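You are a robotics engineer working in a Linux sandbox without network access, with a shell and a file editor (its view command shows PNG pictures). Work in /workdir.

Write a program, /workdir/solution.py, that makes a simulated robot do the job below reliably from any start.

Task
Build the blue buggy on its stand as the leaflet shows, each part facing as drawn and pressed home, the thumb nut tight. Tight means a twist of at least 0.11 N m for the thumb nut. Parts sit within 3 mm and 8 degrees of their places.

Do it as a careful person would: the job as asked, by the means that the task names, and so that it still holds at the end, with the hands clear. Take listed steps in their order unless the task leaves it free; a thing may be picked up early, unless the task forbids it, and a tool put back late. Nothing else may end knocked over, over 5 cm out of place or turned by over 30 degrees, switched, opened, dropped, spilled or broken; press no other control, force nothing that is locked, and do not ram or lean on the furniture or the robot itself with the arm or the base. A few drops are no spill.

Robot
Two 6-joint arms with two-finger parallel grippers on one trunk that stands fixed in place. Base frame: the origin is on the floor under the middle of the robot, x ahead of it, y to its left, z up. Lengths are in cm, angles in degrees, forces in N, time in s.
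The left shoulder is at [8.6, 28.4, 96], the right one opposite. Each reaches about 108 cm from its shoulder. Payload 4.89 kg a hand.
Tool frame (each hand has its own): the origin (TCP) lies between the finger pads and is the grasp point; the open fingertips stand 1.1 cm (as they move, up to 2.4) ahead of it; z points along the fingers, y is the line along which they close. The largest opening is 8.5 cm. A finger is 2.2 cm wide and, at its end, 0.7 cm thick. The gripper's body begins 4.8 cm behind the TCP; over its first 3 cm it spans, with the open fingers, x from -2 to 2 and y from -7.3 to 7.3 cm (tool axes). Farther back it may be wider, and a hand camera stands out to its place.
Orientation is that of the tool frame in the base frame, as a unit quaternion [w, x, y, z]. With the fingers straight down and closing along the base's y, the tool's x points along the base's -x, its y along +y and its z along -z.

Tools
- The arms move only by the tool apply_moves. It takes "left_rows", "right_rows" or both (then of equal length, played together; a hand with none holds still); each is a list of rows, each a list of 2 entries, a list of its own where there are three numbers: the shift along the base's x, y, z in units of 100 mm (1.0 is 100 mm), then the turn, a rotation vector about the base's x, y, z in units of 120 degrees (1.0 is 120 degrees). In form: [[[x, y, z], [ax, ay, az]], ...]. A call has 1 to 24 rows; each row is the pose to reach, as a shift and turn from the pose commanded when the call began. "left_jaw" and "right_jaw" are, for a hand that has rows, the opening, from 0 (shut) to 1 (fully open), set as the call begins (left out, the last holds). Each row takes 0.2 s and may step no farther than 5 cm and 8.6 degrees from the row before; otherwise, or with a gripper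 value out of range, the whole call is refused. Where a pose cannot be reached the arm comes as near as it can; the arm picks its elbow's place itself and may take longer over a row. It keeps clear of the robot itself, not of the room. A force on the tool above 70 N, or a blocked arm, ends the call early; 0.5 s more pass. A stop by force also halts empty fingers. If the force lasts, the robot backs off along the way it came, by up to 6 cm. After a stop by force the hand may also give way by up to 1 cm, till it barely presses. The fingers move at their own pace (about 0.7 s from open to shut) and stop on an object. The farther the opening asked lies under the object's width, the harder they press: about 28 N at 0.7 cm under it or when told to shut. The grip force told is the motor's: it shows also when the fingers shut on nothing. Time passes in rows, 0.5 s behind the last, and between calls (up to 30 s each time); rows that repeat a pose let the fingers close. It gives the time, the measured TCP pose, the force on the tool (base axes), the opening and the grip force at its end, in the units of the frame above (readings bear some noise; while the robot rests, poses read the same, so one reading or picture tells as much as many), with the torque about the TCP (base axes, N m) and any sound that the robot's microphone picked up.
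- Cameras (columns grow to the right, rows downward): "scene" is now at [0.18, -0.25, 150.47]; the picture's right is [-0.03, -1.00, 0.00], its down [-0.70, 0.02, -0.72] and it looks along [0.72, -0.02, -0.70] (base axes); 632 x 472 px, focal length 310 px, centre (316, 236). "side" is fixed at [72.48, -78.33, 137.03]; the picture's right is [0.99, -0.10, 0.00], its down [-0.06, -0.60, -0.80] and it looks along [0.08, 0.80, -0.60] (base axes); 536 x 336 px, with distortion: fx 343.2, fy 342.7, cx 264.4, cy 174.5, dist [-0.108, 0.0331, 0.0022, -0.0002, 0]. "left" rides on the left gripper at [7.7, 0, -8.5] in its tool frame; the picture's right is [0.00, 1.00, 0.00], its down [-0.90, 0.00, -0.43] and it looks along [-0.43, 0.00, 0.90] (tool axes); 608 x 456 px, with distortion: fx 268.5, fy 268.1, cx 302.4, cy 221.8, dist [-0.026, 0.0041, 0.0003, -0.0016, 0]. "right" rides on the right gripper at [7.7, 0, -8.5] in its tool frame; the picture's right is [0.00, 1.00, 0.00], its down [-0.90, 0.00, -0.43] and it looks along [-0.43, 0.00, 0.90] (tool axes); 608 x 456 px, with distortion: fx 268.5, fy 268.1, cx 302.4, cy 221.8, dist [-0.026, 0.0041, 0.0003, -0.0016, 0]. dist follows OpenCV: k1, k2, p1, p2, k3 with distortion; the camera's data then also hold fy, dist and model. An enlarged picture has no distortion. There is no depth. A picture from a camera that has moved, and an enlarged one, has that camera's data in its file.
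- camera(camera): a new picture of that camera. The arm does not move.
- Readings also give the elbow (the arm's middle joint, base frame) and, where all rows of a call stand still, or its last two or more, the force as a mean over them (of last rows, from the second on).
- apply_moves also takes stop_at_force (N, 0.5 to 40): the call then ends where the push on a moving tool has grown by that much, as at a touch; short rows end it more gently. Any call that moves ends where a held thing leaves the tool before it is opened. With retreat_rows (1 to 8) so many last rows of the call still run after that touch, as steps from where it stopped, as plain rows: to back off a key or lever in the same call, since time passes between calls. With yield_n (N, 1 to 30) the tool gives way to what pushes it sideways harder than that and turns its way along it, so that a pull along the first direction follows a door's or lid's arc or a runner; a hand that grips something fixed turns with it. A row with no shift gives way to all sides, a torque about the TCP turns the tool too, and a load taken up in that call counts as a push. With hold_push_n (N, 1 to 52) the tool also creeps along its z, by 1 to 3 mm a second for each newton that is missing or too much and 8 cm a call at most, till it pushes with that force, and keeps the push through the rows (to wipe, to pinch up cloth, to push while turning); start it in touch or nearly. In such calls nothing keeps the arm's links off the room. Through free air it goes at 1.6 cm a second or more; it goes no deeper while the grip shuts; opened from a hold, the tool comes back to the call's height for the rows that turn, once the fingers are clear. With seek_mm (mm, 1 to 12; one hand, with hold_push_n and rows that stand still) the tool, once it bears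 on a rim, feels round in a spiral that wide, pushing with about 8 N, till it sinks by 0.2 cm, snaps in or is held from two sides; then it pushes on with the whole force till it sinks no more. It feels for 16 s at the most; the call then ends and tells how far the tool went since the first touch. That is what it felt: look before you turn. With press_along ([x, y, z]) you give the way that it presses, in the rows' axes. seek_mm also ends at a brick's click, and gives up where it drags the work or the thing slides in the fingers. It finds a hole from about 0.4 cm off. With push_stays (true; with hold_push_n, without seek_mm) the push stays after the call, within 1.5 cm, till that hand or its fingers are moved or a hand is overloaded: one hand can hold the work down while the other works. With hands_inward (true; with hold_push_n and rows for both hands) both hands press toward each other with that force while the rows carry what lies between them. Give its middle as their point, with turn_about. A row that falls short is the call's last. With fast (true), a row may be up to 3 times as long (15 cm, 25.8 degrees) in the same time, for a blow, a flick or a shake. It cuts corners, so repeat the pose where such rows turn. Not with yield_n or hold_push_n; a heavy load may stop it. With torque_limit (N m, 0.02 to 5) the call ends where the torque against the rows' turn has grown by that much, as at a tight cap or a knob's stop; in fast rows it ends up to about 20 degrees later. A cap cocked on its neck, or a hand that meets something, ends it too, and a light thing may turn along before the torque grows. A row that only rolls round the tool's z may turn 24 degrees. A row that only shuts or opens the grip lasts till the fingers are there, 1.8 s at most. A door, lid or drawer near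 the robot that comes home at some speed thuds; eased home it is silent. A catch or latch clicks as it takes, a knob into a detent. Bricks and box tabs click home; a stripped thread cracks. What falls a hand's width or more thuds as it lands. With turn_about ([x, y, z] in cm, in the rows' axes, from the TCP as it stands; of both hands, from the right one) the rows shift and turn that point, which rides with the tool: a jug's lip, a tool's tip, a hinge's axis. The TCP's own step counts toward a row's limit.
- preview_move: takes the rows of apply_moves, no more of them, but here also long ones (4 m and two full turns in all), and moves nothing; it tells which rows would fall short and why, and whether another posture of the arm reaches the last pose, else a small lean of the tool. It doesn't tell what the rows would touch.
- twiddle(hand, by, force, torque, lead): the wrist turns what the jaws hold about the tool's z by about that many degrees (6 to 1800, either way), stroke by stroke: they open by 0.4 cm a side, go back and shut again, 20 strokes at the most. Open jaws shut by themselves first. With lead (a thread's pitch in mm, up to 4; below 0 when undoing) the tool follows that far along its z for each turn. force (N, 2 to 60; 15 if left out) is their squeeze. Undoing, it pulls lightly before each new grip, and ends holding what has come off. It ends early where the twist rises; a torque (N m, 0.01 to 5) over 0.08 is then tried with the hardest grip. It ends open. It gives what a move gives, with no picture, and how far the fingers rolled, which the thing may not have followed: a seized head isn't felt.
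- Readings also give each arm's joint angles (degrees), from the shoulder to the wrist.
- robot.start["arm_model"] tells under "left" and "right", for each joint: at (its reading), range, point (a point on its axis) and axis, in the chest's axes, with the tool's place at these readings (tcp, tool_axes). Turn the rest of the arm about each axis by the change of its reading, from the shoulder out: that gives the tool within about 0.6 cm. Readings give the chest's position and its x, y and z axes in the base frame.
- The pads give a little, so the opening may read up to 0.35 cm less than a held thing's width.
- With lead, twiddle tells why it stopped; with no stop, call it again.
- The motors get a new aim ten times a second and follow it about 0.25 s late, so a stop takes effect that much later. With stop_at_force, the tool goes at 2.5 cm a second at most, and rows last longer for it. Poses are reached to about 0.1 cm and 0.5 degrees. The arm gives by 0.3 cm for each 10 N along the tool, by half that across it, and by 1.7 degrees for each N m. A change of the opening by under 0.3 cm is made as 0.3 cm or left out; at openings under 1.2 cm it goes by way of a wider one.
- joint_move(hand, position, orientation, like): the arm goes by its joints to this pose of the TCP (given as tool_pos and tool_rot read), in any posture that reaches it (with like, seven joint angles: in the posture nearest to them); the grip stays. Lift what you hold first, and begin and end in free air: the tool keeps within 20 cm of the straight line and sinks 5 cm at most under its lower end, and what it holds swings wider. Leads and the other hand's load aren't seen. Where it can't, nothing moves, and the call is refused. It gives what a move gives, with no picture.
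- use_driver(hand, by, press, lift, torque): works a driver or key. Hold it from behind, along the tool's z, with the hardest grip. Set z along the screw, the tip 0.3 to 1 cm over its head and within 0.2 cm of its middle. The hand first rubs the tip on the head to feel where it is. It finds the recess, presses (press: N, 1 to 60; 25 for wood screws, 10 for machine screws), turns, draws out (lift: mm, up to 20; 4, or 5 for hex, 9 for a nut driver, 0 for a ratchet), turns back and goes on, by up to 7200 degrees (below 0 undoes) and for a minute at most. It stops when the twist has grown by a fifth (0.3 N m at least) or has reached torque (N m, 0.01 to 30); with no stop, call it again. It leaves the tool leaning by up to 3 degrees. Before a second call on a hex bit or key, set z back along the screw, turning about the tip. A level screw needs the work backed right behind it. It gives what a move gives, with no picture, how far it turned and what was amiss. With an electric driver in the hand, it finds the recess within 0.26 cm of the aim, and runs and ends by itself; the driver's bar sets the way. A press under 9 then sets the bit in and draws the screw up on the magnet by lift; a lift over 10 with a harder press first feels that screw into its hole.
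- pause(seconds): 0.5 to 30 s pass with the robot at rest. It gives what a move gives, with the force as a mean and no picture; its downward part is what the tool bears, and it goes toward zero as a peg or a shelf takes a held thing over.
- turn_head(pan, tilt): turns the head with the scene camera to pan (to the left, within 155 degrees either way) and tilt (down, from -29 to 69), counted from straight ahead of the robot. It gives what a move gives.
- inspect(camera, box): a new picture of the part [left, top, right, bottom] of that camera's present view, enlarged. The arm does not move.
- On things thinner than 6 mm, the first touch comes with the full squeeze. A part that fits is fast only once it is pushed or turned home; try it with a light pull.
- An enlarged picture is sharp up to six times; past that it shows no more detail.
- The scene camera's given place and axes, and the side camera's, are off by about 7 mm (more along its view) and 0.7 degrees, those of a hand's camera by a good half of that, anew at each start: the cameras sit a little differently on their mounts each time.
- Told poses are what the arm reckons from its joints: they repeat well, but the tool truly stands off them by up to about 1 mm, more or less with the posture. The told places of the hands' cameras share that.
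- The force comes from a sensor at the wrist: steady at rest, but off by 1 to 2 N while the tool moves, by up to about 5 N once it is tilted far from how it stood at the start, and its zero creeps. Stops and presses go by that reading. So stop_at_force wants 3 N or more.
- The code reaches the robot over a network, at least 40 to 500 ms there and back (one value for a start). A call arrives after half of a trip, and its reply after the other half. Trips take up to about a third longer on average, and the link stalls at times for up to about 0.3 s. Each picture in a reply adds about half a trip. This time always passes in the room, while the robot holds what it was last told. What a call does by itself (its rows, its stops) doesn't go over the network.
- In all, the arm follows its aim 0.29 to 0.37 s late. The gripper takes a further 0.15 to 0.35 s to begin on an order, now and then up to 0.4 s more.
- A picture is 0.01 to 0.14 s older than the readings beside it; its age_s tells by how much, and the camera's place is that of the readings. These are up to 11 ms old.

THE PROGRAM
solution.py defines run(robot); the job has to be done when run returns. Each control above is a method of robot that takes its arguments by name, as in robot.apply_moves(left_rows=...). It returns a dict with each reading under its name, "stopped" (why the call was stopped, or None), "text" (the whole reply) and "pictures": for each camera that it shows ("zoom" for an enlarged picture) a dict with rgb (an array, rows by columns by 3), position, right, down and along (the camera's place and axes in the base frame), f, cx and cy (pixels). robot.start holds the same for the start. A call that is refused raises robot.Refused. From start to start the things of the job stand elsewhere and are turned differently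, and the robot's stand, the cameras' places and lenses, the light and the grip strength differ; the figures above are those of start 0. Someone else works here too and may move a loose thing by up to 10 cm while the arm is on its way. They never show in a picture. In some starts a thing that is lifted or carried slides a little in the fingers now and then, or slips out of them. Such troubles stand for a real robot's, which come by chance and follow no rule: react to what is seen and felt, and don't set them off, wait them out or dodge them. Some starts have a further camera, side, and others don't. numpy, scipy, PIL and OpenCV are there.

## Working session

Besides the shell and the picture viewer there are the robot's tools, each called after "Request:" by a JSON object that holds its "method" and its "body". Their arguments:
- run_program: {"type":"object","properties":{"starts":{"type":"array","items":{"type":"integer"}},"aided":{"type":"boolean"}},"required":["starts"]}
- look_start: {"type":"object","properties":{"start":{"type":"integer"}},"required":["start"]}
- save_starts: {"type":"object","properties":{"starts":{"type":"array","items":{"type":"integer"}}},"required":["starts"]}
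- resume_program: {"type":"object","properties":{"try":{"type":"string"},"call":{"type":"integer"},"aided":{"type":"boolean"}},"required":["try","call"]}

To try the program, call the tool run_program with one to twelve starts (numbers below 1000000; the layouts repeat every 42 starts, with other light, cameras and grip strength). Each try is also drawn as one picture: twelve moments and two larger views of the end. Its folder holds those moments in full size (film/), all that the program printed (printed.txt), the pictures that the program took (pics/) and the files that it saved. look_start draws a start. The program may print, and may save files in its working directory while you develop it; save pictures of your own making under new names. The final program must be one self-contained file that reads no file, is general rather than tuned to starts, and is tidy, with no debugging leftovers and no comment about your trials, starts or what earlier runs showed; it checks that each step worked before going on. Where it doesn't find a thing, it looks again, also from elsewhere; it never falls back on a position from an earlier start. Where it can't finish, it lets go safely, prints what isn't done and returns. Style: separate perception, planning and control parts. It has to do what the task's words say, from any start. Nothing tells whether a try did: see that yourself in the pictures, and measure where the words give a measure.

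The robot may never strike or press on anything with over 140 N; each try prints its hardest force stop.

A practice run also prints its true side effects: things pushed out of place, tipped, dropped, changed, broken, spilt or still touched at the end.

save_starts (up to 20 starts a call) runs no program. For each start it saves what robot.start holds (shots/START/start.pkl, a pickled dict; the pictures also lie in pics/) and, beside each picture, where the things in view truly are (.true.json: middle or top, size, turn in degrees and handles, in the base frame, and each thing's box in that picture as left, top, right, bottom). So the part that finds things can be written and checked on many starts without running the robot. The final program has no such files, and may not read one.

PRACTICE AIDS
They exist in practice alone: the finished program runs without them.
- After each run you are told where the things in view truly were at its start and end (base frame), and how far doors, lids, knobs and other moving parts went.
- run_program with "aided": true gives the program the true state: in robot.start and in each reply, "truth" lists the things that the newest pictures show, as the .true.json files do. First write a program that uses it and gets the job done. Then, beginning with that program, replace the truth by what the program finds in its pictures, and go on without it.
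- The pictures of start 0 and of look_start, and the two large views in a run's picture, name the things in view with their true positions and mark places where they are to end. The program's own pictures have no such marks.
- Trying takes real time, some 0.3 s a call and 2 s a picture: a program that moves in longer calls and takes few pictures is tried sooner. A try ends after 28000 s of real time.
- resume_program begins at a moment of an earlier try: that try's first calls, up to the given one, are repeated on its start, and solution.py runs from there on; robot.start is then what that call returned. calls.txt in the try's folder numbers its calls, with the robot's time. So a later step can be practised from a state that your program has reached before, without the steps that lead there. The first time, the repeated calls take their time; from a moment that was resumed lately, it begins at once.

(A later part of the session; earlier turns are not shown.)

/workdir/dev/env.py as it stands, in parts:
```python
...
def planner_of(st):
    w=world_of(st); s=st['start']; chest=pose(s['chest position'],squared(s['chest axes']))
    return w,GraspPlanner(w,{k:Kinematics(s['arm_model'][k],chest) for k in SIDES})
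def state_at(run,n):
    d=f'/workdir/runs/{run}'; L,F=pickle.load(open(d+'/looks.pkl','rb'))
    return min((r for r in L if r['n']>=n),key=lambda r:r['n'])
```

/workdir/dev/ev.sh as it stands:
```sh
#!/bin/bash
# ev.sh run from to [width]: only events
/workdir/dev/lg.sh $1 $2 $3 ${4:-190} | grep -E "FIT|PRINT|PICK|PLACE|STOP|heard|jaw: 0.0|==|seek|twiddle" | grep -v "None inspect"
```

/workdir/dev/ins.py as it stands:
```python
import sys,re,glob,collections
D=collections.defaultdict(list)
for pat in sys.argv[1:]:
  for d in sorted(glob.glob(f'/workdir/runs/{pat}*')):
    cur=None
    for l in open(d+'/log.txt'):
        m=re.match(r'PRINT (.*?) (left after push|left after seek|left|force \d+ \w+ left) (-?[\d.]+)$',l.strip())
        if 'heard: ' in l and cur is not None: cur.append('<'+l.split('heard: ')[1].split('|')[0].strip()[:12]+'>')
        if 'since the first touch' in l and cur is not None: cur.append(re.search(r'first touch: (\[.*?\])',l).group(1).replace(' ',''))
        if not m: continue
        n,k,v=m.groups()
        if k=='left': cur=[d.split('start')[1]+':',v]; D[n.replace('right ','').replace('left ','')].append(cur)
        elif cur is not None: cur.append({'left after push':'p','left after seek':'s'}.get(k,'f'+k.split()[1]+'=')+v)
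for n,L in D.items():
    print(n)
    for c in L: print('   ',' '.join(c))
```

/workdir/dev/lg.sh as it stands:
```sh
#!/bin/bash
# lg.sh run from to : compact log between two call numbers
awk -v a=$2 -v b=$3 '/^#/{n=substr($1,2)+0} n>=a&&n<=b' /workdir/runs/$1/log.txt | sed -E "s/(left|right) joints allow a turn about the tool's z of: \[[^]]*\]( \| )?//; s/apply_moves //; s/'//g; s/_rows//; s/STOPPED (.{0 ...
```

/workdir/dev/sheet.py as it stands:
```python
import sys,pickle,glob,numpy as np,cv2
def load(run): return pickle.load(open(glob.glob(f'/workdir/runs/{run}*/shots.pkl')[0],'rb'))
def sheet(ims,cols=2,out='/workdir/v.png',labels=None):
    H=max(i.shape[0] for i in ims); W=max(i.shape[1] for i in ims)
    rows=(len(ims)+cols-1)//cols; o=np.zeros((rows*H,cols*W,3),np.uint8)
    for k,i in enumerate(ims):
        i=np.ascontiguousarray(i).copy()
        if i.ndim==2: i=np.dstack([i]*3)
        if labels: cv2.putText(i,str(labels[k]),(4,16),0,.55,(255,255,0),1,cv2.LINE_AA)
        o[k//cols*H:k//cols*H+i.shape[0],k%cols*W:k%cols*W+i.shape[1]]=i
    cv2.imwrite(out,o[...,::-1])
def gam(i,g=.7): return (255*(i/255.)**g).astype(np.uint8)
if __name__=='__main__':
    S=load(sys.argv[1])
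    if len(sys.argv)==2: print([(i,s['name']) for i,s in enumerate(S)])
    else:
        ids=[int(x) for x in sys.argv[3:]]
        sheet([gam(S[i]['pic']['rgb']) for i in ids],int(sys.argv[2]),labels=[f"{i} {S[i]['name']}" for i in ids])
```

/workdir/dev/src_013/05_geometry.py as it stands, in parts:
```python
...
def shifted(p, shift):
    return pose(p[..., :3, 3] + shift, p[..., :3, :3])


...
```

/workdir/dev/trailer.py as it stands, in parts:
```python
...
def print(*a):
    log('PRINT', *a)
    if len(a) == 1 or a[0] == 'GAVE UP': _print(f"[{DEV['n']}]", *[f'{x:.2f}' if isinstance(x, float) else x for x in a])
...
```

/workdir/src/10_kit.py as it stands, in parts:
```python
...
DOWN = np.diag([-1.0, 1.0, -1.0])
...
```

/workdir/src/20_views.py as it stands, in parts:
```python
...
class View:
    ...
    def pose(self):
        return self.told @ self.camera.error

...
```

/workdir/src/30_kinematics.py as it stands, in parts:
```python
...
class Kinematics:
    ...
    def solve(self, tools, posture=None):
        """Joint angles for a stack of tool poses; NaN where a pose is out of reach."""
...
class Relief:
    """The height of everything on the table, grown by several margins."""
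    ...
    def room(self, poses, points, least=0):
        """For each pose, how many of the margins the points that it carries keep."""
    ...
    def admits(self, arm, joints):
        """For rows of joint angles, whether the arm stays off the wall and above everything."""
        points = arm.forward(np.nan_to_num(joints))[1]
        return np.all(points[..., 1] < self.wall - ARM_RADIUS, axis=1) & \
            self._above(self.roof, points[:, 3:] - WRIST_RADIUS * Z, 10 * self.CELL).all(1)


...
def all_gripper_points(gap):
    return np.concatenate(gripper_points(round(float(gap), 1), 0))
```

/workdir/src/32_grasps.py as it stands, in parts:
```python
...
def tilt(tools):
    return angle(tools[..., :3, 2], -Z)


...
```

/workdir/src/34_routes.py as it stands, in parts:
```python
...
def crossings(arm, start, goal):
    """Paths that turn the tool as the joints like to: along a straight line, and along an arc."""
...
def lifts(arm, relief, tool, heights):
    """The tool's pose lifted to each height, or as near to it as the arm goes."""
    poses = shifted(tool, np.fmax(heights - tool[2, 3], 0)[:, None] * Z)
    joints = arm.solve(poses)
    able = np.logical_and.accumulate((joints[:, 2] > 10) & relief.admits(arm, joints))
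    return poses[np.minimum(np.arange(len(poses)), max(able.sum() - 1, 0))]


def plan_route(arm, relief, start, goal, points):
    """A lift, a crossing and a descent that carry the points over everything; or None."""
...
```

Request:
{"method": "run_program", "body": {"starts": [2,5,11,4,6,9,10,12,13,14]}}

```text
start 2: the program ran to its end; ended at 1541 s after 590 calls; force stops 0; side effects: none; picture: runs/019_start2/film.png
truly, at the start (base frame, cm): gear motor middle [89.2, 30.3, 75.7], turned 176.0 degrees; gear motor middle [90.9, -20.9, 75.7], turned 5.0 degrees; motor clamp middle [74.2, 27.6, 75.8], turned -89.0 degrees; buggy wheel middle [89.6, 19.9, 77.4], turned 6.0 degrees; head lamp middle [77.9, 17.3, 75.3], turned 92.0 degrees; buggy wheel middle [91.0, -10.5, 77.4], turned 5.0 degrees; head lamp middle [83.5, -8.0, 75.3], turned 33.0 degrees; thumb nut middle [79.4, -9.4, 75.3], turned 101.0 degrees; orange battery pack middle [96.7, -15.5, 75.4], turned -139.0 degrees; kit controller middle [81.6, 29.3, 76.2], turned -89.0 degrees; driver shield middle [82.7, -31.0, 75.1], turned 18.0 degrees; distance sensor middle [87.6, 23.7, 75.3], turned 165.0 degrees; plug-in receiver middle [75.1, -31.3, 74.7], turned 126.0 degrees; chassis parts card middle [82.5, 24.3, 75.1], turned -89.0 degrees
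truly, at the end (base frame, cm): gear motor middle [86.2, 9.4, 79.8], turned 101.0 degrees; gear motor middle [86.3, 0.6, 79.8], turned 80.0 degrees; motor clamp middle [87.2, 5.0, 81.3], turned -89.0 degrees; buggy wheel middle [88.3, 11.2, 79.8], turned -180.0 degrees; head lamp middle [74.8, 8.7, 80.3], turned -89.0 degrees; buggy wheel middle [88.4, -1.2, 79.8], turned 0.0 degrees; head lamp middle [74.8, 1.2, 80.3], turned -90.0 degrees; thumb nut middle [87.3, 5.0, 82.5], turned -85.0 degrees; orange battery pack middle [91.7, 5.0, 80.1], turned -90.0 degrees; kit controller middle [79.7, 5.1, 80.0], turned -90.0 degrees; driver shield middle [79.7, 5.0, 81.0], turned -90.0 degrees; distance sensor middle [74.4, 4.9, 80.4], turned -89.0 degrees; plug-in receiver middle [83.9, 5.0, 80.4], turned -92.0 degrees
[301] driver shield: it has slipped out of the fingers
[590] The buggy is built.
calls 590 pictures 165 real 2054

start 5: the program ran to its end; ended at 1416 s after 617 calls; force stops 0; side effects: none; picture: runs/019_start5/film.png
truly, at the start (base frame, cm): gear motor middle [90.7, 24.5, 75.7], turned 167.0 degrees; gear motor middle [90.9, -25.9, 75.7], turned 2.0 degrees; motor clamp middle [75.5, 24.2, 75.8], turned -98.0 degrees; buggy wheel middle [89.4, 14.2, 77.4], turned -3.0 degrees; head lamp middle [93.8, 18.6, 75.3], turned -36.0 degrees; buggy wheel middle [91.0, -15.5, 77.4], turned 4.0 degrees; head lamp middle [80.9, -15.6, 75.3], turned 19.0 degrees; thumb nut middle [87.7, -19.5, 75.3], turned -98.0 degrees; orange battery pack middle [78.9, -9.1, 75.4], turned -167.0 degrees; kit controller middle [83.0, 24.8, 76.2], turned -98.0 degrees; driver shield middle [77.3, -32.8, 75.1], turned -53.0 degrees; distance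 sensor middle [82.5, 15.6, 75.5], turned 87.0 degrees; plug-in receiver middle [86.7, -33.8, 74.7], turned 105.0 degrees; buggy chassis middle [83.3, 0.0, 79.8], turned -90.0 degrees; power parts card middle [84.0, -20.0, 74.8], turned -90.0 degrees
truly, at the end (base frame, cm): gear motor middle [86.3, 4.3, 79.8], turned 100.0 degrees; gear motor middle [86.3, -4.5, 79.8], turned 80.0 degrees; motor clamp middle [87.3, -0.1, 81.3], turned 90.0 degrees; buggy wheel middle [88.4, 6.1, 79.8], turned -180.0 degrees; head lamp middle [74.8, 3.7, 80.3], turned -90.0 degrees; buggy wheel middle [88.5, -6.3, 79.8], turned 0.0 degrees; head lamp middle [74.8, -3.9, 80.3], turned -90.0 degrees; thumb nut middle [87.3, -0.1, 82.5], turned -164.0 degrees; orange battery pack middle [91.7, -0.1, 80.1], turned -90.0 degrees; kit controller middle [79.7, 0.0, 80.0], turned -90.0 degrees; driver shield middle [79.7, -0.1, 81.0], turned -90.0 degrees; distance sensor middle [74.4, -0.2, 80.4], turned -90.0 degrees; plug-in receiver middle [83.9, -0.1, 80.4], turned -89.0 degrees
[617] The buggy is built.
calls 617 pictures 168 real 1935

start 11: the program ran to its end; ended at 1572 s after 665 calls; force stops 0; side effects: none; picture: runs/019_start11/film.png
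truly, at the start (base frame, cm): gear motor middle [88.4, 31.3, 75.7], turned 169.0 degrees; gear motor middle [90.9, -20.9, 75.7], turned 2.0 degrees; motor clamp middle [73.1, 30.5, 75.8], turned -96.0 degrees; buggy wheel middle [87.4, 20.9, 77.4], turned -1.0 degrees; head lamp middle [73.7, 19.3, 75.3], turned 60.0 degrees; buggy wheel middle [91.0, -10.5, 77.4], turned 4.0 degrees; head lamp middle [73.9, -3.1, 74.7], turned 86.0 degrees; thumb nut middle [94.4, -14.4, 75.3], turned 96.0 degrees; orange battery pack middle [93.9, -4.6, 75.5], turned 168.0 degrees; kit controller middle [80.6, 31.3, 76.2], turned -96.0 degrees; driver shield middle [73.9, -26.4, 75.1], turned 82.0 degrees; distance sensor middle [87.7, 26.0, 75.3], turned -152.0 degrees; plug-in receiver middle [92.3, -27.0, 74.7], turned -171.0 degrees; chassis parts card middle [80.9, 26.1, 75.1], turned -96.0 degrees; power parts card middle [84.0, -15.0, 74.8], turned -90.0 degrees; buggy chassis middle [83.3, 5.0, 79.8], turned -90.0 degrees
truly, at the end (base frame, cm): gear motor middle [86.3, 9.4, 79.8], turned 100.0 degrees; gear motor middle [86.3, 0.7, 79.8], turned 80.0 degrees; motor clamp middle [87.3, 5.0, 81.3], turned -90.0 degrees; buggy wheel middle [88.4, 11.2, 79.8], turned 180.0 degrees; head lamp middle [74.8, 8.8, 80.3], turned -90.0 degrees; buggy wheel middle [88.4, -1.2, 79.8], turned 0.0 degrees; head lamp middle [74.8, 1.2, 80.3], turned -91.0 degrees; thumb nut middle [87.3, 5.0, 82.5], turned -163.0 degrees; orange battery pack middle [91.7, 5.0, 80.1], turned -90.0 degrees; kit controller middle [79.7, 5.1, 80.0], turned -90.0 degrees; driver shield middle [79.7, 5.0, 81.0], turned -90.0 degrees; distance sensor middle [74.4, 5.0, 80.4], turned -90.0 degrees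; plug-in receiver middle [83.9, 5.0, 80.4], turned -91.0 degrees
[546] left lamp: the fingers can't get at it
[556] left lamp: the fingers can't get at it
[567] left lamp: the fingers can't get at it
[577] left lamp: the fingers can't get at it
[665] The buggy is built.
calls 665 pictures 176 real 2082

start 4: the program ran to its end; ended at 1281 s after 573 calls; force stops 0; side effects: none; picture: runs/019_start4/film.png
truly, at the start (base frame, cm): gear motor middle [85.2, 20.5, 75.7], turned 173.0 degrees; gear motor middle [85.9, -30.9, 75.7], turned 3.0 degrees; motor clamp middle [70.1, 18.4, 75.8], turned -91.0 degrees; buggy wheel middle [85.2, 10.1, 77.4], turned 4.0 degrees; head lamp middle [89.4, 24.4, 75.3], turned 170.0 degrees; buggy wheel middle [86.0, -20.5, 77.4], turned 4.0 degrees; head lamp middle [75.1, -13.5, 74.7], turned 14.0 degrees; thumb nut middle [66.4, -20.4, 75.0], turned 23.0 degrees; orange battery pack middle [78.5, -20.2, 76.0], turned -90.0 degrees; kit controller middle [77.5, 19.8, 76.2], turned -91.0 degrees; driver shield middle [79.2, -40.0, 75.1], turned 167.0 degrees; distance sensor middle [76.9, 10.3, 76.6], turned -91.0 degrees; plug-in receiver middle [65.9, -35.0, 74.7], turned 130.0 degrees; chassis parts card middle [78.2, 14.7, 75.1], turned -91.0 degrees; power parts card middle [79.0, -25.0, 74.8], turned -90.0 degrees; buggy chassis middle [78.3, -5.0, 79.8], turned -90.0 degrees
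truly, at the end (base frame, cm): gear motor middle [81.2, -0.6, 79.8], turned 100.0 degrees; gear motor middle [81.3, -9.4, 79.8], turned 81.0 degrees; motor clamp middle [82.3, -5.0, 81.3], turned -89.0 degrees; buggy wheel middle [83.3, 1.2, 79.8], turned -180.0 degrees; head lamp middle [69.8, -1.3, 80.4], turned -90.0 degrees; buggy wheel middle [83.4, -11.2, 79.8], turned 15.0 degrees; head lamp middle [69.8, -8.9, 80.3], turned -90.0 degrees; thumb nut middle [82.3, -5.0, 82.5], turned 143.0 degrees; orange battery pack middle [86.7, -5.0, 80.1], turned -90.0 degrees; kit controller middle [74.7, -5.0, 80.0], turned -89.0 degrees; driver shield middle [74.7, -5.1, 81.0], turned -89.0 degrees; distance sensor middle [69.4, -5.2, 80.4], turned -90.0 degrees; plug-in receiver middle [78.9, -5.1, 80.4], turned -88.0 degrees
[573] The buggy is built.
calls 573 pictures 161 real 1861

start 6: the program ran to its end; ended at 1465 s after 636 calls; force stops 0; side effects: none; picture: runs/019_start6/film.png
truly, at the start (base frame, cm): gear motor middle [85.9, 30.1, 75.7], turned 169.0 degrees; gear motor middle [88.9, -22.2, 75.7], turned -4.0 degrees; motor clamp middle [70.6, 29.2, 75.8], turned -96.0 degrees; buggy wheel middle [85.0, 19.7, 77.4], turned -1.0 degrees; head lamp middle [63.6, 21.6, 74.7], turned 59.0 degrees; buggy wheel middle [90.2, -11.9, 77.4], turned -3.0 degrees; head lamp middle [90.7, -4.9, 74.8], turned 121.0 degrees; thumb nut middle [85.6, -5.1, 75.1], turned 100.0 degrees; orange battery pack middle [78.6, -10.0, 75.5], turned 106.0 degrees; kit controller middle [78.1, 30.1, 76.2], turned -96.0 degrees; driver shield middle [87.8, -28.1, 75.3], turned -77.0 degrees; distance sensor middle [76.1, 18.7, 75.8], turned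 12.0 degrees; plug-in receiver middle [68.0, -31.0, 74.7], turned 158.0 degrees; chassis parts card middle [78.4, 24.9, 75.1], turned -96.0 degrees; buggy chassis middle [78.3, 5.0, 79.8], turned -90.0 degrees
truly, at the end (base frame, cm): gear motor middle [81.3, 9.3, 79.8], turned 100.0 degrees; gear motor middle [81.3, 0.5, 79.8], turned 80.0 degrees; motor clamp middle [82.3, 4.9, 81.3], turned 90.0 degrees; buggy wheel middle [83.4, 11.1, 79.8], turned 180.0 degrees; head lamp middle [69.8, 8.8, 80.3], turned -89.0 degrees; buggy wheel middle [83.4, -1.3, 79.8], turned 0.0 degrees; head lamp middle [69.8, 1.2, 80.3], turned -92.0 degrees; thumb nut middle [82.3, 4.9, 82.5], turned -161.0 degrees; orange battery pack middle [86.7, 4.9, 80.1], turned -90.0 degrees; kit controller middle [74.7, 5.1, 80.0], turned -90.0 degrees; driver shield middle [74.7, 5.0, 81.0], turned -91.0 degrees; distance sensor middle [69.4, 5.0, 80.4], turned -90.0 degrees; plug-in receiver middle [78.9, 4.9, 80.4], turned -92.0 degrees
[636] The buggy is built.
calls 636 pictures 170 real 2035

start 9: the program ran to its end; ended at 1130 s after 438 calls; force stops 0; side effects: none; picture: runs/019_start9/film.png
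truly, at the start (base frame, cm): gear motor middle [88.0, 35.3, 75.7], turned 165.0 degrees; gear motor middle [85.9, -15.9, 75.7], turned 1.0 degrees; motor clamp middle [72.8, 35.5, 75.8], turned -100.0 degrees; buggy wheel middle [86.4, 25.0, 77.4], turned -5.0 degrees; head lamp middle [90.4, 39.9, 75.0], turned -53.0 degrees; buggy wheel middle [86.0, -5.5, 77.4], turned 4.0 degrees; head lamp middle [91.7, -9.8, 74.9], turned 14.0 degrees; thumb nut middle [72.1, -1.2, 75.3], turned 91.0 degrees; orange battery pack middle [80.8, -0.5, 75.5], turned 32.0 degrees; kit controller middle [80.3, 35.8, 76.2], turned -100.0 degrees; driver shield middle [89.4, -22.1, 75.3], turned 172.0 degrees; distance sensor middle [77.9, 28.6, 75.7], turned -176.0 degrees; plug-in receiver middle [69.0, -23.7, 74.7], turned -177.0 degrees; power parts card middle [79.0, -10.0, 74.8], turned -90.0 degrees; chassis parts card middle [80.2, 30.6, 75.1], turned -100.0 degrees; buggy chassis middle [78.3, 10.0, 79.8], turned -90.0 degrees
truly, at the end (base frame, cm): gear motor middle [81.3, 14.4, 79.8], turned 99.0 degrees; gear motor middle [81.3, 5.6, 79.8], turned 80.0 degrees; motor clamp middle [82.2, 10.0, 81.3], turned -90.0 degrees; buggy wheel middle [83.4, 16.2, 79.8], turned 174.0 degrees; head lamp middle [90.4, 39.9, 75.0], turned -53.0 degrees; buggy wheel middle [83.4, 3.8, 79.8], turned 0.0 degrees; head lamp middle [91.7, -9.9, 74.8], turned 7.0 degrees; thumb nut middle [82.3, 10.0, 82.5], turned 47.0 degrees; orange battery pack middle [86.7, 10.0, 80.1], turned -90.0 degrees; kit controller middle [74.7, 10.1, 80.0], turned -90.0 degrees; driver shield middle [74.7, 10.0, 81.0], turned -89.0 degrees; distance sensor middle [77.9, 28.6, 75.7], turned -176.0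 degrees; plug-in receiver middle [78.9, 10.0, 80.4], turned -90.0 degrees; buggy chassis middle [78.4, 10.0, 79.8], turned -90.0 degrees; build stand middle [79.0, 10.0, 76.5], turned -90.0 degrees; power parts card middle [79.0, -10.0, 74.8], turned -90.0 degrees
y to go
[438] driver shield: the left arm has no way to go
[438] driver shield: the left arm has no way to go
[438] driver shield: the left arm has no way to go
[438] driver shield: the left arm has no way to go
[438] driver shield: the left arm has no way to go
[438] GAVE UP the driver shield couldn't be put on
[438] battery pack: the left arm has no way to go
[438] battery pack: the left arm has no way to go
[438] battery pack: the left arm has no way to go
[438] battery pack: the left arm has no way to go
[438] battery pack: the left arm has no way to go
[438] battery pack: the left arm has no way to go
[438] battery pack: the left arm has no way to go
[438] battery pack: the left arm has no way to go
[438] battery pack: the left arm has no way to go
[438] GAVE UP the battery pack couldn't be put on
[438] receiver: the left arm has no way to go
[438] receiver: the left arm has no way to go
[438] receiver: the left arm has no way to go
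[438] receiver: the left arm has no way to go
[438] receiver: the left arm has no way to go
[438] receiver: the left arm has no way to go
[438] receiver: the left arm has no way to go
[438] receiver: the left arm has no way to go
[438] receiver: the left arm has no way to go
[438] GAVE UP the receiver couldn't be put on
[438] distance sensor: the left arm has no way to go
[438] distance sensor: the left arm has no way to go
[438] distance sensor: the left arm has no way to go
[438] distance sensor: the left arm has no way to go
[438] distance sensor: the left arm has no way to go
[438] distance sensor: the left arm has no way to go
[438] distance sensor: the left arm has no way to go
[438] distance sensor: the left arm has no way to go
[438] distance sensor: the left arm has no way to go
[438] GAVE UP the distance sensor couldn't be put on
[438] right lamp: the left arm has no way to go
[438] right lamp: the left arm has no way to go
[438] right lamp: the left arm has no way to go
[438] right lamp: the left arm has no way to go
[438] right lamp: the left arm has no way to go
[438] right lamp: the left arm has no way to go
[438] right lamp: the left arm has no way to go
[438] right lamp: the left arm has no way to go
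[438] right lamp: the left arm has no way to go
[438] GAVE UP the right lamp couldn't be put on
[438] While clearing the hands: the left arm has no way to go.
[438] Not done: right wheel, left wheel, driver shield, battery pack, receiver, distance sensor, right lamp, left lamp.
calls 438 pictures 119 real 1617

start 10: the program ran to its end; ended at 1496 s after 635 calls; force stops 0; side effects: none; picture: runs/019_start10/film.png
truly, at the start (base frame, cm): gear motor middle [90.5, 30.3, 75.7], turned 177.0 degrees; gear motor middle [90.9, -20.9, 75.7], turned 3.0 degrees; motor clamp middle [75.5, 27.3, 75.8], turned -88.0 degrees; buggy wheel middle [91.1, 19.9, 77.4], turned 7.0 degrees; head lamp middle [91.4, 36.3, 74.7], turned 96.0 degrees; buggy wheel middle [91.0, -10.5, 77.4], turned 4.0 degrees; head lamp middle [77.4, -4.5, 75.1], turned 94.0 degrees; thumb nut middle [94.5, -4.4, 75.1], turned 141.0 degrees; orange battery pack middle [82.9, -12.1, 75.5], turned 47.0 degrees; kit controller middle [82.9, 29.2, 76.2], turned -88.0 degrees; driver shield middle [100.5, -20.5, 75.1], turned -135.0 degrees; distance sensor middle [81.0, 15.7, 75.3], turned -167.0 degrees; plug-in receiver middle [71.4, -22.4, 74.7], turned -74.0 degrees; chassis parts card middle [83.9, 24.1, 75.1], turned -88.0 degrees; power parts card middle [84.0, -15.0, 74.8], turned -90.0 degrees
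truly, at the end (base frame, cm): gear motor middle [86.2, 9.3, 79.8], turned 101.0 degrees; gear motor middle [86.3, 0.6, 79.8], turned 80.0 degrees; motor clamp middle [87.2, 5.0, 81.3], turned -90.0 degrees; buggy wheel middle [88.3, 11.2, 79.8], turned -180.0 degrees; head lamp middle [74.7, 8.7, 80.5], turned -90.0 degrees; buggy wheel middle [88.4, -1.2, 79.8], turned 1.0 degrees; head lamp middle [74.8, 1.1, 80.3], turned -88.0 degrees; thumb nut middle [87.2, 5.0, 82.5], turned 78.0 degrees; orange battery pack middle [91.6, 5.0, 80.1], turned -90.0 degrees; kit controller middle [79.6, 5.0, 80.0], turned -89.0 degrees; driver shield middle [79.6, 4.9, 81.0], turned -89.0 degrees; distance sensor middle [74.4, 4.9, 80.4], turned -90.0 degrees; plug-in receiver middle [83.8, 5.0, 80.4], turned -90.0 degrees
[635] The buggy is built.
calls 635 pictures 174 real 2079

start 12: the program ran to its end; ended at 1379 s after 630 calls; force stops 0; side effects: none; picture: runs/019_start12/film.png
truly, at the start (base frame, cm): gear motor middle [86.6, 26.6, 75.7], turned 175.0 degrees; gear motor middle [85.9, -25.9, 75.7], turned 5.0 degrees; motor clamp middle [71.5, 24.2, 75.8], turned -90.0 degrees; buggy wheel middle [86.7, 16.2, 77.4], turned 4.0 degrees; head lamp middle [88.3, 11.4, 75.3], turned 153.0 degrees; buggy wheel middle [86.0, -15.5, 77.4], turned 5.0 degrees; head lamp middle [86.3, -19.4, 75.3], turned 73.0 degrees; thumb nut middle [78.0, -9.2, 74.8], turned 167.0 degrees; orange battery pack middle [76.2, -19.5, 75.5], turned 115.0 degrees; kit controller middle [78.9, 25.8, 76.2], turned -90.0 degrees; driver shield middle [76.6, -32.1, 75.3], turned 136.0 degrees; distance sensor middle [76.0, 13.0, 75.6], turned 41.0 degrees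; plug-in receiver middle [66.9, -32.3, 74.7], turned 105.0 degrees; power parts card middle [79.0, -20.0, 74.8], turned -90.0 degrees; buggy chassis middle [78.3, 0.0, 79.8], turned -90.0 degrees; chassis parts card middle [79.7, 20.7, 75.1], turned -90.0 degrees
truly, at the end (base frame, cm): gear motor middle [81.2, 4.3, 79.8], turned 100.0 degrees; gear motor middle [81.2, -4.5, 79.8], turned 80.0 degrees; motor clamp middle [82.3, -0.1, 81.3], turned -90.0 degrees; buggy wheel middle [83.3, 6.1, 79.8], turned 180.0 degrees; head lamp middle [69.8, 3.7, 80.3], turned -89.0 degrees; buggy wheel middle [83.3, -6.3, 79.8], turned 0.0 degrees; head lamp middle [69.8, -3.9, 80.3], turned -90.0 degrees; thumb nut middle [82.2, -0.1, 82.5], turned -131.0 degrees; orange battery pack middle [86.6, -0.1, 80.1], turned -91.0 degrees; kit controller middle [74.6, 0.0, 80.0], turned -90.0 degrees; driver shield middle [74.6, -0.1, 81.0], turned -90.0 degrees; distance sensor middle [69.4, 0.0, 80.4], turned -90.0 degrees; plug-in receiver middle [78.8, -0.1, 80.4], turned -89.0 degrees
[630] The buggy is built.
calls 630 pictures 176 real 1961

start 13: the program ran to its end; ended at 1406 s after 632 calls; force stops 0; side effects: none; picture: runs/019_start13/film.png
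truly, at the start (base frame, cm): gear motor middle [89.2, 30.7, 75.7], turned 180.0 degrees; gear motor middle [90.9, -20.9, 75.7], turned 3.0 degrees; motor clamp middle [74.4, 26.9, 75.8], turned -85.0 degrees; buggy wheel middle [90.3, 20.4, 77.4], turned 10.0 degrees; head lamp middle [95.8, 17.3, 74.9], turned -160.0 degrees; buggy wheel middle [91.0, -10.5, 77.4], turned 4.0 degrees; head lamp middle [75.9, -15.7, 75.3], turned -69.0 degrees; thumb nut middle [82.6, -16.2, 75.3], turned -83.0 degrees; orange battery pack middle [78.7, -4.3, 75.4], turned 3.0 degrees; kit controller middle [81.7, 29.2, 76.2], turned -85.0 degrees; driver shield middle [100.7, -18.1, 75.1], turned -51.0 degrees; distance sensor middle [83.6, 23.1, 75.3], turned -162.0 degrees; plug-in receiver middle [84.1, -26.9, 74.7], turned -69.0 degrees; chassis parts card middle [82.9, 24.2, 75.1], turned -85.0 degrees; buggy chassis middle [83.3, 5.0, 79.8], turned -90.0 degrees; power parts card middle [84.0, -15.0, 74.8], turned -90.0 degrees
truly, at the end (base frame, cm): gear motor middle [86.3, 9.3, 79.8], turned 100.0 degrees; gear motor middle [86.2, 0.6, 79.8], turned 79.0 degrees; motor clamp middle [87.3, 5.0, 81.3], turned -90.0 degrees; buggy wheel middle [88.4, 11.1, 79.8], turned 180.0 degrees; head lamp middle [74.8, 8.8, 80.3], turned -90.0 degrees; buggy wheel middle [88.3, -1.3, 79.8], turned 0.0 degrees; head lamp middle [74.8, 1.2, 80.4], turned -91.0 degrees; thumb nut middle [87.3, 4.9, 82.5], turned 138.0 degrees; orange battery pack middle [91.7, 4.9, 80.1], turned -91.0 degrees; kit controller middle [79.7, 5.1, 80.0], turned -90.0 degrees; driver shield middle [79.6, 5.0, 81.0], turned -91.0 degrees; distance sensor middle [74.4, 5.0, 80.4], turned -91.0 degrees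; plug-in receiver middle [83.9, 5.0, 80.4], turned -91.0 degrees
[520] left lamp: it doesn't show in the fingers
[632] The buggy is built.
calls 632 pictures 173 real 1947

start 14: the program ran to its end; ended at 1344 s after 624 calls; force stops 0; side effects: none; picture: runs/019_start14/film.png
truly, at the start (base frame, cm): gear motor middle [87.0, 25.8, 75.7], turned 166.0 degrees; gear motor middle [87.3, -26.0, 75.7], turned 3.0 degrees; motor clamp middle [71.7, 25.7, 75.8], turned -99.0 degrees; buggy wheel middle [85.6, 15.5, 77.4], turned -4.0 degrees; head lamp middle [69.6, 10.8, 74.7], turned -14.0 degrees; buggy wheel middle [87.4, -15.6, 77.4], turned 4.0 degrees; head lamp middle [67.9, -12.7, 74.7], turned -75.0 degrees; thumb nut middle [90.4, -9.4, 74.8], turned 93.0 degrees; orange battery pack middle [73.3, -16.9, 75.5], turned -4.0 degrees; kit controller middle [79.3, 26.2, 76.2], turned -99.0 degrees; driver shield middle [68.7, -35.0, 75.1], turned 68.0 degrees; distance sensor middle [78.8, 12.0, 75.3], turned -75.0 degrees; plug-in receiver middle [84.7, -31.5, 75.0], turned -137.0 degrees; buggy chassis middle [78.3, 0.0, 79.8], turned -90.0 degrees; power parts card middle [80.4, -20.1, 74.8], turned -90.0 degrees; build stand middle [79.0, 0.0, 76.5], turned -90.0 degrees
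truly, at the end (base frame, cm): gear motor middle [81.2, 4.3, 79.8], turned 101.0 degrees; gear motor middle [81.3, -4.4, 79.8], turned 80.0 degrees; motor clamp middle [82.2, 0.0, 81.3], turned 90.0 degrees; buggy wheel middle [83.3, 6.2, 79.8], turned 178.0 degrees; head lamp middle [69.8, 3.7, 80.3], turned -90.0 degrees; buggy wheel middle [83.4, -6.2, 79.8], turned 1.0 degrees; head lamp middle [69.8, -3.9, 80.3], turned -88.0 degrees; thumb nut middle [82.3, 0.0, 82.5], turned 74.0 degrees; orange battery pack middle [86.7, 0.0, 80.1], turned -89.0 degrees; kit controller middle [74.7, 0.0, 80.0], turned -90.0 degrees; driver shield middle [74.7, -0.1, 81.0], turned -90.0 degrees; distance sensor middle [69.4, -0.1, 80.4], turned -89.0 degrees; plug-in receiver middle [78.9, 0.0, 80.4], turned -90.0 degrees
[297] driver shield: it isn't where it was
[624] The buggy is built.
calls 624 pictures 171 real 1888
```

```bash
cd /workdir; grep -n "PRINT.*: " runs/019_start9/log.txt | head -5; dev/lg.sh 019_start9 424 439 200 | head -50
```

```text
655:PRINT receiver: the left arm has no way to go
657:PRINT receiver: the left arm has no way to go
659:PRINT receiver: the left arm has no way to go
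661:PRINT receiver: the left arm has no way to go
663:PRINT receiver: the left arm has no way to go
#424 1087.9 {left: 5} -> [71.25, -8.71, 80.37] F[1.6, 0.2, 0.5] gap 2.59  
#425 None inspect {camera: left, box: [234, 209, 361, 304]}  
   FIT find_in_hand receiver [425] e0.78 p0.49 n288 [73.87 -8.04 78.78] up [ 1.    0.   -0.01] [-0.    0.01  0.   -0.01 -0.1  -0.28]
   PLACE slot=True [78.78 10.01 80.87] up [-0.  0.  1.] tilt 23
#426 1090.8 {left: 2} -> [71.26, -8.74, 87.44] F[2.0, 0.1, 0.1] gap 2.59  
#427 1094.4 {left: 13} -> [80.04, 9.34, 87.33] F[0.3, -0.5, -0.5] gap 2.59  
#428 1095.7 {left: 2} -> [80.37, 10.0, 87.38] F[0.1, -1.7, -0.4] gap 2.59  
#429 1097.7 {left: 3, stop_at_force: 10} -> [80.34, 10.0, 84.84] F[0.1, -1.1, -0.5] gap 2.59  
#430 None inspect {camera: left, box: [234, 209, 360, 303]}  
   FIT find_in_hand receiver [430] e0.87 p0.77 n168 [78.73  9.98 82.14] up [0. 0. 1.] [ 0.01  0.01 -0.01  0.05 -0.1   0.02]
#431 None inspect {camera: left, box: [203, 160, 391, 301]}  
   FIT find_in_hand receiver [431] e0.86 p0.75 n168 [78.75  9.98 82.15] up [0.01 0.   1.  ] [ 0.01  0.    0.    0.04 -0.04  0.01]
   FIT _line_up chassis [431] e0.70 p0.59 n76 [78.29  9.93 80.54] up [ 0. -0.  1.] [ 0.01 -0.09 -0.04 -0.01 -0.    0.06]
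#432 1100.9 {left: 2} -> [80.32, 9.89, 84.03] F[0.3, -1.3, -0.3] gap 2.59  
#433 1103.1 {left: 8, stop_at_force: 4} -> [80.38, 9.92, 83.66] F[0.3, -1.2, 0.9] gap 2.59 STOPPED stopped in row 7 (left hand): force
PRINT receiver left 0.56
#434 1105.2 {left: 7, stop_at_force: 8} -> [80.38, 9.94, 83.62] F[0.2, -1.0, 2.0] gap 2.59 STOPPED stopped in row 6 (left hand): force
PRINT receiver left after push 0.52
#435 1122.7 {left: 2, hold_push_n: 8, press_along: [-0.0, 0.0, -1.0], seek_mm: 2} -> [80.46, 10.03, 83.27] F[-1.3, 0.3, 8.8] gap 2.59  the left tool went since the first touch: [0.07, 0.07, -0.33]
PRINT receiver left after seek 0.17
#436 1126.5 {stop_at_force: 12, left: 24} -> [80.44, 10.04, 83.01] F[0.3, -1.5, 0.1] gap 2.59 STOPPED stopped in row 15 (left hand): force
PRINT receiver force 12 True left -0.09
#437 1128.0 {left: 1, left_jaw: 0.4} -> [80.44, 10.05, 83.02] F[0.1, -1.1, -0.2] gap 3.4  
#438 1129.9 {left: 5} -> [80.43, 10.04, 86.5] F[0.2, -0.6, -0.7] gap 3.4  
PRINT receiver: the left arm has no way to go
== locate receiver
PRINT receiver: the left arm has no way to go
== locate receiver
PRINT receiver: the left arm has no way to go
== locate receiver
PRINT receiver: the left arm has no way to go
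== locate receiver
PRINT receiver: the left arm has no way to go
== locate receiver
PRINT receiver: the left arm has no way to go
== locate receiver
PRINT receiver: the left arm has no way to go
== locate receiver
PRINT receiver: the left arm has no way to go
== locate receiver
PRINT receiver: the left arm has no way to go
PRINT GAVE UP the receiver couldnt be put on
===== install distance sensor from call 438 real 1518
   PICK distance sensor left cost 24.9 hold 0.6 w 4.50 open 6.0 tilt 4 at [ 1.56  0.   -0.65]
PRINT distance sensor: the left arm has no way to go
== locate distance sensor
PRINT distance sensor: the left arm has no way to go
== locate distance sensor
PRINT distance sensor: the left arm has no way to go
== locate distance sensor
```

```bash
cd /workdir; python3 dev/ins.py 019 | sed -n '/^wheel/,$p' | cut -c1-150 | awk '/^[a-z]/{print; next} {printf "%s |", $0}' | tr -s ' ' | cut -c1-2600; echo; dev/ev.sh 019_start11 535 600 170 | grep -v FIT
```

```text
wheel
 10: 0.09 f12=0.06 f16=0.06 <snap> f20=-0.01 | 10: 0.07 f12=0.04 f16=0.03 <snap> f20=-0.07 | 11: 0.07 f12=-0.05 f16=-0.06 <snap> f20=-0.20 | 11: 0.08 f12=0.08 f16=0.10 <snap> f20=-0.04 | 12: 0.09 f12=0.08 f16=0.04 <snap> f20=-0.08 | 12: 0.03 f12=-0.02 f16=-0.01 <snap> f20=-0.09 | 13: 0.07 f12=0.02 f16=-0.00 <snap> f20=-0.12 | 13: 0.10 f12=0.09 f16=0.09 <snap> f20=-0.02 | 14: 0.07 f12=-0.00 f16=0.02 <snap> f20=-0.07 | 14: 0.09 f12=0.05 f16=0.04 <snap> f20=-0.06 | 2: 0.09 f12=0.04 f16=0.08 <snap> f20=-0.02 | 2: 0.02 f12=-0.00 f16=-0.01 <snap> f20=-0.11 | 4: -0.01 f12=-0.05 <snap> f16=-0.15 | 4: 0.16 f12=0.03 f16=0.03 <snap> f20=-0.09 | 5: 0.09 f12=0.02 f16=0.03 <snap> f20=-0.07 | 5: 0.08 f12=0.06 f16=0.04 <snap> f20=-0.05 | 6: 0.06 f12=0.03 f16=0.02 <snap> f20=-0.06 | 6: 0.05 f12=0.01 f16=0.01 <snap>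 f20=-0.06 | 9: 0.07 f12=0.04 f16=0.06 <snap> f20=-0.09 | 9: 0.73 p-0.01 f12=0.00 f16=0.00 <snap> f20=-0.11 |controller
 10: 0.09 f12=0.09 f16=0.08 <snap> f20=-0.03 | 11: 0.11 f12=0.11 f16=0.11 <snap> f20=-0.04 | 12: 0.08 f12=0.08 f16=0.08 <snap> f20=-0.04 | 13: 0.06 f12=0.06 f16=0.06 f20=0.06 <snap> f25=-0.04 | 14: 0.09 f12=0.08 f16=0.08 f20=0.08 <snap> f25=-0.04 | 2: 0.04 f12=0.04 f16=0.03 f20=0.03 <snap> f25=-0.09 | 4: 0.08 f12=0.07 f16=0.07 f20=0.07 <snap> f25=-0.06 | 5: 0.27 f12=0.14 f16=0.13 f20=0.13 <snap> f25=-0.02 | 6: 0.08 f12=0.07 f16=0.07 <snap> f20=-0.06 | 9: 0.09 f12=0.08 f16=0.08 <snap> f20=-0.07 |driver shield
 10: 0.56 p0.52 [0.06,0.01,-0.29] s0.22 f12=0.22 f16=0.18 <snap> f20=-0.04 | 11: 0.56 p0.56 [-0.17,-0.25,-0.09] s0.47 f12=0.28 <snap> f16=-0.02 | 12: 0.57 p0.48 [-0.15,-0.23,-0.05] s0.43 f12=0.28 <snap> f16=0.02 | 13: 0.56 p0.44 [-0.15,-0.18,-0.14] s0.29 f12=0.27 f16=0.04 <snap> f20=-0.01 | 14: 0.56 p0.48 [-0.15,-0.2,-0.03] s0.45 f12=0.27 <snap> f16=0.08 | 2: 0.55 p0.52 [0.0,-0.18,-0.23] s0.26 f12=0.25 <snap> f16=-0.00 | 4: 0.52 p0.47 [-0.11,-0.23,-0.16] s0.31 f12=0.31 f16=0.31 f20=0.30 f25=0.16 f32=0.08 f12=0.26 <snap> f16=0.10 | 5: 0.50 p0.44 [-0.22,-0.23,-0.15] s0.31 f12=0.28 <snap> f16=-0.02 | 6: 0.47 p0.43 [-0.21,-0.17,-0.1] s0.34 f12=0.31 f16=0.30 f20=0.25 <snap> f25=-0.18 | 9: 0.50 p0.46 [-0.12,-0.08,-0.21] s0.27 f12=0.27 <snap> f16=-0.02 |battery pack
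 10: 0.83 p0.57 f12=0.44 <snap> f16=0.00 | 11: 0.77 p0.52 f12=0.41 <snap> f16=-0.04 | 12: 1.11 p0.53 f12=0.48 <snap> f16=-0.00 | 13: 0.78 p0.49 f12=0.44 <snap> f16=0.11 | 14: 0.79 p0.51 f12=0.42 <snap> f16=0.14 | 2: 0.79 p0.52 f12=0.42 <snap> f16=-0.02 | 4: 1.06 p0.61 f12=0.48 <snap> f16=0.28 | 5: 0.80 p0.48 f12=0.43 <snap> f16=-0.04 | 6: 0.91 p0.57 f12=0.51 <snap> f16=0.05 | 9: 0.81 p0.53 f12=0.44 <snap> f16=-0.01 |receiver
 10: 0.55 p0.39 f12=0.27 <snap> f16=-0.03 | 11: 0.44 p0.42 <snap> f12=-0.13 | 12: 0.64 p0.62 [0.11,-0.16,-0.42] s0.21 <snap> f12=-0.05 | 13: 0.59 p0.39 f12=0.30 <snap> f16=0.04 | 14: 0.54 p0.38 <snap> f12=0.02 | 2: 0.70 p0.53 [-0.17,-0.01,-0.33] s0.19 f12=0.20 f16=0.17 <snap> f20=-0.09 | 4: 0.53 p0.49 [0.08,-0.05,-0.3] s0.17 <snap> f12=-0.10 | 5: 0.57 p0.42 f12=0.27 <snap> f16=-0.01 | 6: 0.58 p0.52 <snap> [0.05,0.01,-0.49] s-0.02 f12=-0.04 | 9: 0.56 p0.52 [0.07,0.07,-0.33] s0.17 <snap> f12=-0.09 |distance sensor
 10: 0.56 p0.36 <snap> f12=-0.01 | 11: 0.55 p0.33 <snap> f12=0.01 | 12: 0.61 p0.60 [-0.26,-0.28,-0.43] s0.18 <snap> f12=-0.03 | 13: 0.64 p0.53 [-0.14,-0.07,-0.32] s0.19 <snap> f12=-0.00 | 14: 0.53 p0.29 <snap> f12=-0.04 | 2: 0.54 p0.35 <snap> f12=0.08 | 4: 0.53 p0.38 f12=0.27 <snap> f16=-0.02 | 5: 0.53 p0.25 <snap> f12=-0.01 | 6: 0.55 p0.35 <snap> f12=0.01 |lamp
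 10: 0.88 p0.67 [-0.06,0.01,-0.4] s0.23 <snap> f12=0.00 | 10: 0.91 p0.59 <snap> f12=0.25 | 11: 0.62 p0.44 f12=0.34 <snap> f16=-0.07 | 11: 0.64 p0.50 f12=0.19 <snap> f16=-0.03 | 12: 0.54 p0.38 <snap> f12=-0.12 | 12: 0.86 p0.86 <snap> [-0.02,0.03,-0.57] s0.12 f12=-0.03 | 13: 0.61 p0.40 <snap> f12=0.20 | 13: 0.62 p0.46 f12=0.33 <snap> f16=-0.05 | 14: 0.68 p0.52 f12=0.39 <snap> f16=0.02 | 14: 0.69 p0.46 <snap> f12=0.13 | 2: 0.60 p0.39 f12=0.27 <snap> f16=-0.11 | 2: 1.00 p0.66 <snap> [0.02,-0.08,-0.46] s0.16 f12=0.12 | 4: 0.72 p0.56 f12=0.43 <snap> f16=0.04 | 4: 0.89 p0.53 <snap> f12=0.29 | 5: 0.80 p0.50 f12=0.37 <snap> f16=-0.05 | 5: 0.61 p0.40 f12=0.12 <snap> f16=-0.06 | 6: 0.71 p0.55 f12=0.39 <snap> f16=-0.02 | 6: 0.74 p0.44 f12=0.27 <snap> f16=-0.08 |

===== install left lamp from call 540 real 1779
   PICK left lamp None
#542 1332.2 {left: 12, left_jaw: 0.0} -> [72.31, 16.29, 81.39] F[-0.8, 2.0, -0.4] gap 0.0  
#544 1336.8 {left: 14, stop_at_force: 4} -> [72.79, 17.11, 77.93] F[0.2, 0.8, 0.4] gap 0.0 STOPPED stopped in row 6 (left hand): force
PRINT left lamp: the fingers cant get at it
== locate left lamp
   PICK left lamp None
#552 1353.5 {left: 11, left_jaw: 0.0} -> [72.81, 16.28, 81.42] F[-0.3, 1.1, 0.9] gap 0.0  
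#554 1358.3 {left: 14, stop_at_force: 4} -> [73.38, 17.16, 78.03] F[-0.8, 0.3, -0.2] gap 0.0 STOPPED stopped in row 7 (left hand): force
PRINT left lamp: the fingers cant get at it
== locate left lamp
   PICK left lamp None
#562 1375.1 {left: 12, left_jaw: 0.0} -> [72.98, 16.95, 82.41] F[-0.5, 1.3, 0.0] gap 0.0  
#565 1382.2 {left: 14, stop_at_force: 4} -> [74.02, 18.51, 77.95] F[-0.5, 0.6, -0.1] gap 0.0 STOPPED stopped in row 11 (left hand): force
PRINT left lamp: the fingers cant get at it
== locate left lamp
   PICK left lamp None
#573 1398.7 {left: 3, left_jaw: 0.0} -> [72.72, 24.1, 81.19] F[0.2, 0.9, 0.0] gap 0.0  
#575 1405.2 {left: 14, stop_at_force: 4} -> [74.35, 21.25, 77.74] F[-1.0, 0.8, -0.4] gap 0.0 STOPPED stopped in row 14 (left hand): force
PRINT left lamp: the fingers cant get at it
== locate left lamp
   PICK left lamp left cost 41.8 hold 3.1 w 1.73 open 2.3 tilt 11 at [ 0.04 -2.34 -0.9 ]
#588 1428.6 {left: 1, left_jaw: 0.0} -> [75.3, 20.37, 77.58] F[-0.2, 1.0, 0.3] gap 1.71  
   PLACE slot=False [79.17 40.36 74.86] up [ 0. -1.  0.] tilt 0
== locate left lamp
```

```bash
cd /workdir/dev; sed -n 1,61p ../src/30_kinematics.py; cat > r11.py <<'E'
from env import *
rec=state_at('019_start9',431); w,pl=planner_of(rec['state']); arm=pl.arms['left']
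p=w.parts[9]; p.pose=w.goal(p)
T=pose([80.43,10.04,86.5],rec['tool'][:3,:3]); print(T, tilt(T))
rel=Relief(w); hs=86.5+np.arange(0,12.)
L=shifted(T,(hs-86.5)[:,None]*Z); j=arm.solve(L); print(j, rel.admits(arm,j), rel.room(L,all_gripper_points(3.4)), rel.room(L,all_gripper_points(8.5)))
print(arm.limits.T)
goal=pose((52,47,106),DOWN); pts=np.r_[all_gripper_points(3.4),all_gripper_points(8.5)]
print(plan_route(arm,rel,T,goal,pts) is None)
for up,over in zip(lifts(arm,rel,T,hs[:4]),lifts(arm,rel,goal,hs[:4])):
  for path in crossings(arm,up,over):
    j=arm.solve(path); print(up[2,3],np.isnan(j).any(1).sum(),np.nanmax(abs(np.diff(j,axis=0))),rel.admits(arm,j).all(),rel.room(path,pts)[:12])
E
python3 r11.py
```

```text
# ======================================================================================
# Planning
# ======================================================================================

def cone(axis, a, b, value, sign):
    """The angle about the axis that brings the dot product of a and b to the value."""
    fixed = (a @ axis) * (b @ axis)
    along, across = dot(a, b) - fixed, dot(np.cross(axis, a), b)
    ratio = (value - fixed) / np.hypot(along, across)
    opening = np.arccos(np.where(abs(ratio) <= 1, ratio, np.nan))
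    return np.degrees(np.arctan2(across, along) + sign * opening)


class Kinematics:
    """One six-joint arm with three parallel axes, kept in the posture that it starts in."""

    def __init__(self, model, chest):
        joints = np.flatnonzero(norm(np.array(model['axis'])) > 0.5)
        self.start, self.limits = (np.array(model[k])[joints] for k in ('at', 'range'))
        self.points = apply(chest, np.array(model['point'])[joints])
        self.axes = unit(np.array(model['axis'])[joints]) @ chest[:3, :3].T
        self.tool = chest @ pose(model['tcp'], squared(model['tool_axes']))
        self.wrist = self.points[5] + self.axes[5] * ((self.points[4] - self.points[5]) @ self.axes[5])
        self.posture = min(itertools.product(BOTH, repeat=3), key=lambda signs: np.nan_to_num(
            norm(self.solve(self.tool[None], signs)[0] - self.start), nan=np.inf))

    def forward(self, joints):
        """The tool's poses, and a point on each joint, for rows of joint angles."""
        chain, points = np.eye(4)[None].repeat(len(joints), 0), []
        for point, axis, change in zip(self.points, self.axes, (joints - self.start).T):
            points.append(apply(chain, point[None])[:, 0])
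            rot = turn(axis, change)
            chain = chain @ pose(point - rot @ point, rot)
        return chain @ self.tool, np.stack(points, 1)

    def solve(self, tools, posture=None):
        """Joint angles for a stack of tool poses; NaN where a pose is out of reach."""
        shoulder, flip, elbow = posture or self.posture
        points, axes, hinge = self.points, self.axes, self.axes[1]
        change = tools @ inverse(self.tool)
        wrist = apply(change, self.wrist[None])[:, 0] - points[0]
        pan = cone(axes[0], hinge, wrist, hinge @ (self.wrist - points[0]), shoulder)
        back = turn(axes[0], -pan)
        rest = back @ change[:, :3, :3]
        bend = cone(axes[4], axes[5], hinge, rest @ axes[5] @ hinge, flip)
        roll = swing(axes[5], hinge @ rest, hinge @ turn(axes[4], bend))
        pitch = rest @ turn(axes[5], -roll) @ turn(axes[4], -bend)
        flat = np.eye(3) - np.outer(hinge, hinge)
        span = (rotate(back, wrist) + points[0] - pitch @ (self.wrist - points[3]) - points[1]) @ flat
        upper, fore = (points[2] - points[1]) @ flat, (points[3] - points[2]) @ flat
        fold = cone(axes[2], fore, upper, (dot(span, span) - upper @ upper - fore @ fore) / 2, elbow)
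        lift = swing(hinge, upper + turn(axes[2], fold) @ fore, span)
        nod = (swing(hinge, axes[4], pitch @ axes[4]) - lift - fold * (axes[2] @ hinge)) \
            * (axes[3] @ hinge)
        middle = self.limits.mean(1)
        joints = (self.start + np.c_[pan, lift, fold, nod, bend, roll] - middle + 180) % 360
        joints += middle - 180
        joints[~np.all((joints >= self.limits[:, 0]) & (joints <= self.limits[:, 1]), 1)] = np.nan
        return joints
[[ 0.92  0.   -0.38 80.43]
 [ 0.01 -1.    0.01 10.04]
 [-0.38 -0.01 -0.92 86.5 ]
 [ 0.    0.    0.    1.  ]] 22.44900325596373
[[  12.37   71.28   14.36   63.6    85.62 -168.22]
 [  12.37   71.84   11.75   61.55   85.62 -168.22]
 [  12.37   72.89    8.15   58.99   85.62 -168.22]
 [    nan     nan     nan     nan     nan     nan]
 [    nan     nan     nan     nan     nan     nan]
 [    nan     nan     nan     nan     nan     nan]
 [    nan     nan     nan     nan     nan     nan]
 [    nan     nan     nan     nan     nan     nan]
 [    nan     nan     nan     nan     nan     nan]
 [    nan     nan     nan     nan     nan     nan]
 [    nan     nan     nan     nan     nan     nan]
 [    nan     nan     nan     nan     nan     nan]] [ True  True  True  True  True  True  True  True  True  True  True  True] [4 5 5 5 5 5 5 5 5 5 5 5] [5 5 5 5 5 5 5 5 5 5 5 5]
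[[-170.  -95.    2.  -66. -170. -175.]
 [ 170.  112.  164.  273.  170.  175.]]
False
86.5 0 1.2809325316052025 True [4 4 4 4 4 4 4 4 4 5 5 5]
86.5 0 0.3685153842112072 True [4 4 4 4 4 5 5 5 5 5 5 5]
87.5 0 1.5106762427433722 True [5 5 5 5 5 5 5 5 5 5 5 5]
87.5 0 0.3638973969394499 True [5 5 5 5 5 5 5 5 5 5 5 5]
87.5 0 1.5106762427433722 True [5 5 5 5 5 5 5 5 5 5 5 5]
87.5 0 0.3638973969394499 True [5 5 5 5 5 5 5 5 5 5 5 5]
87.5 0 1.5106762427433722 True [5 5 5 5 5 5 5 5 5 5 5 5]
87.5 0 0.3638973969394499 True [5 5 5 5 5 5 5 5 5 5 5 5]
```

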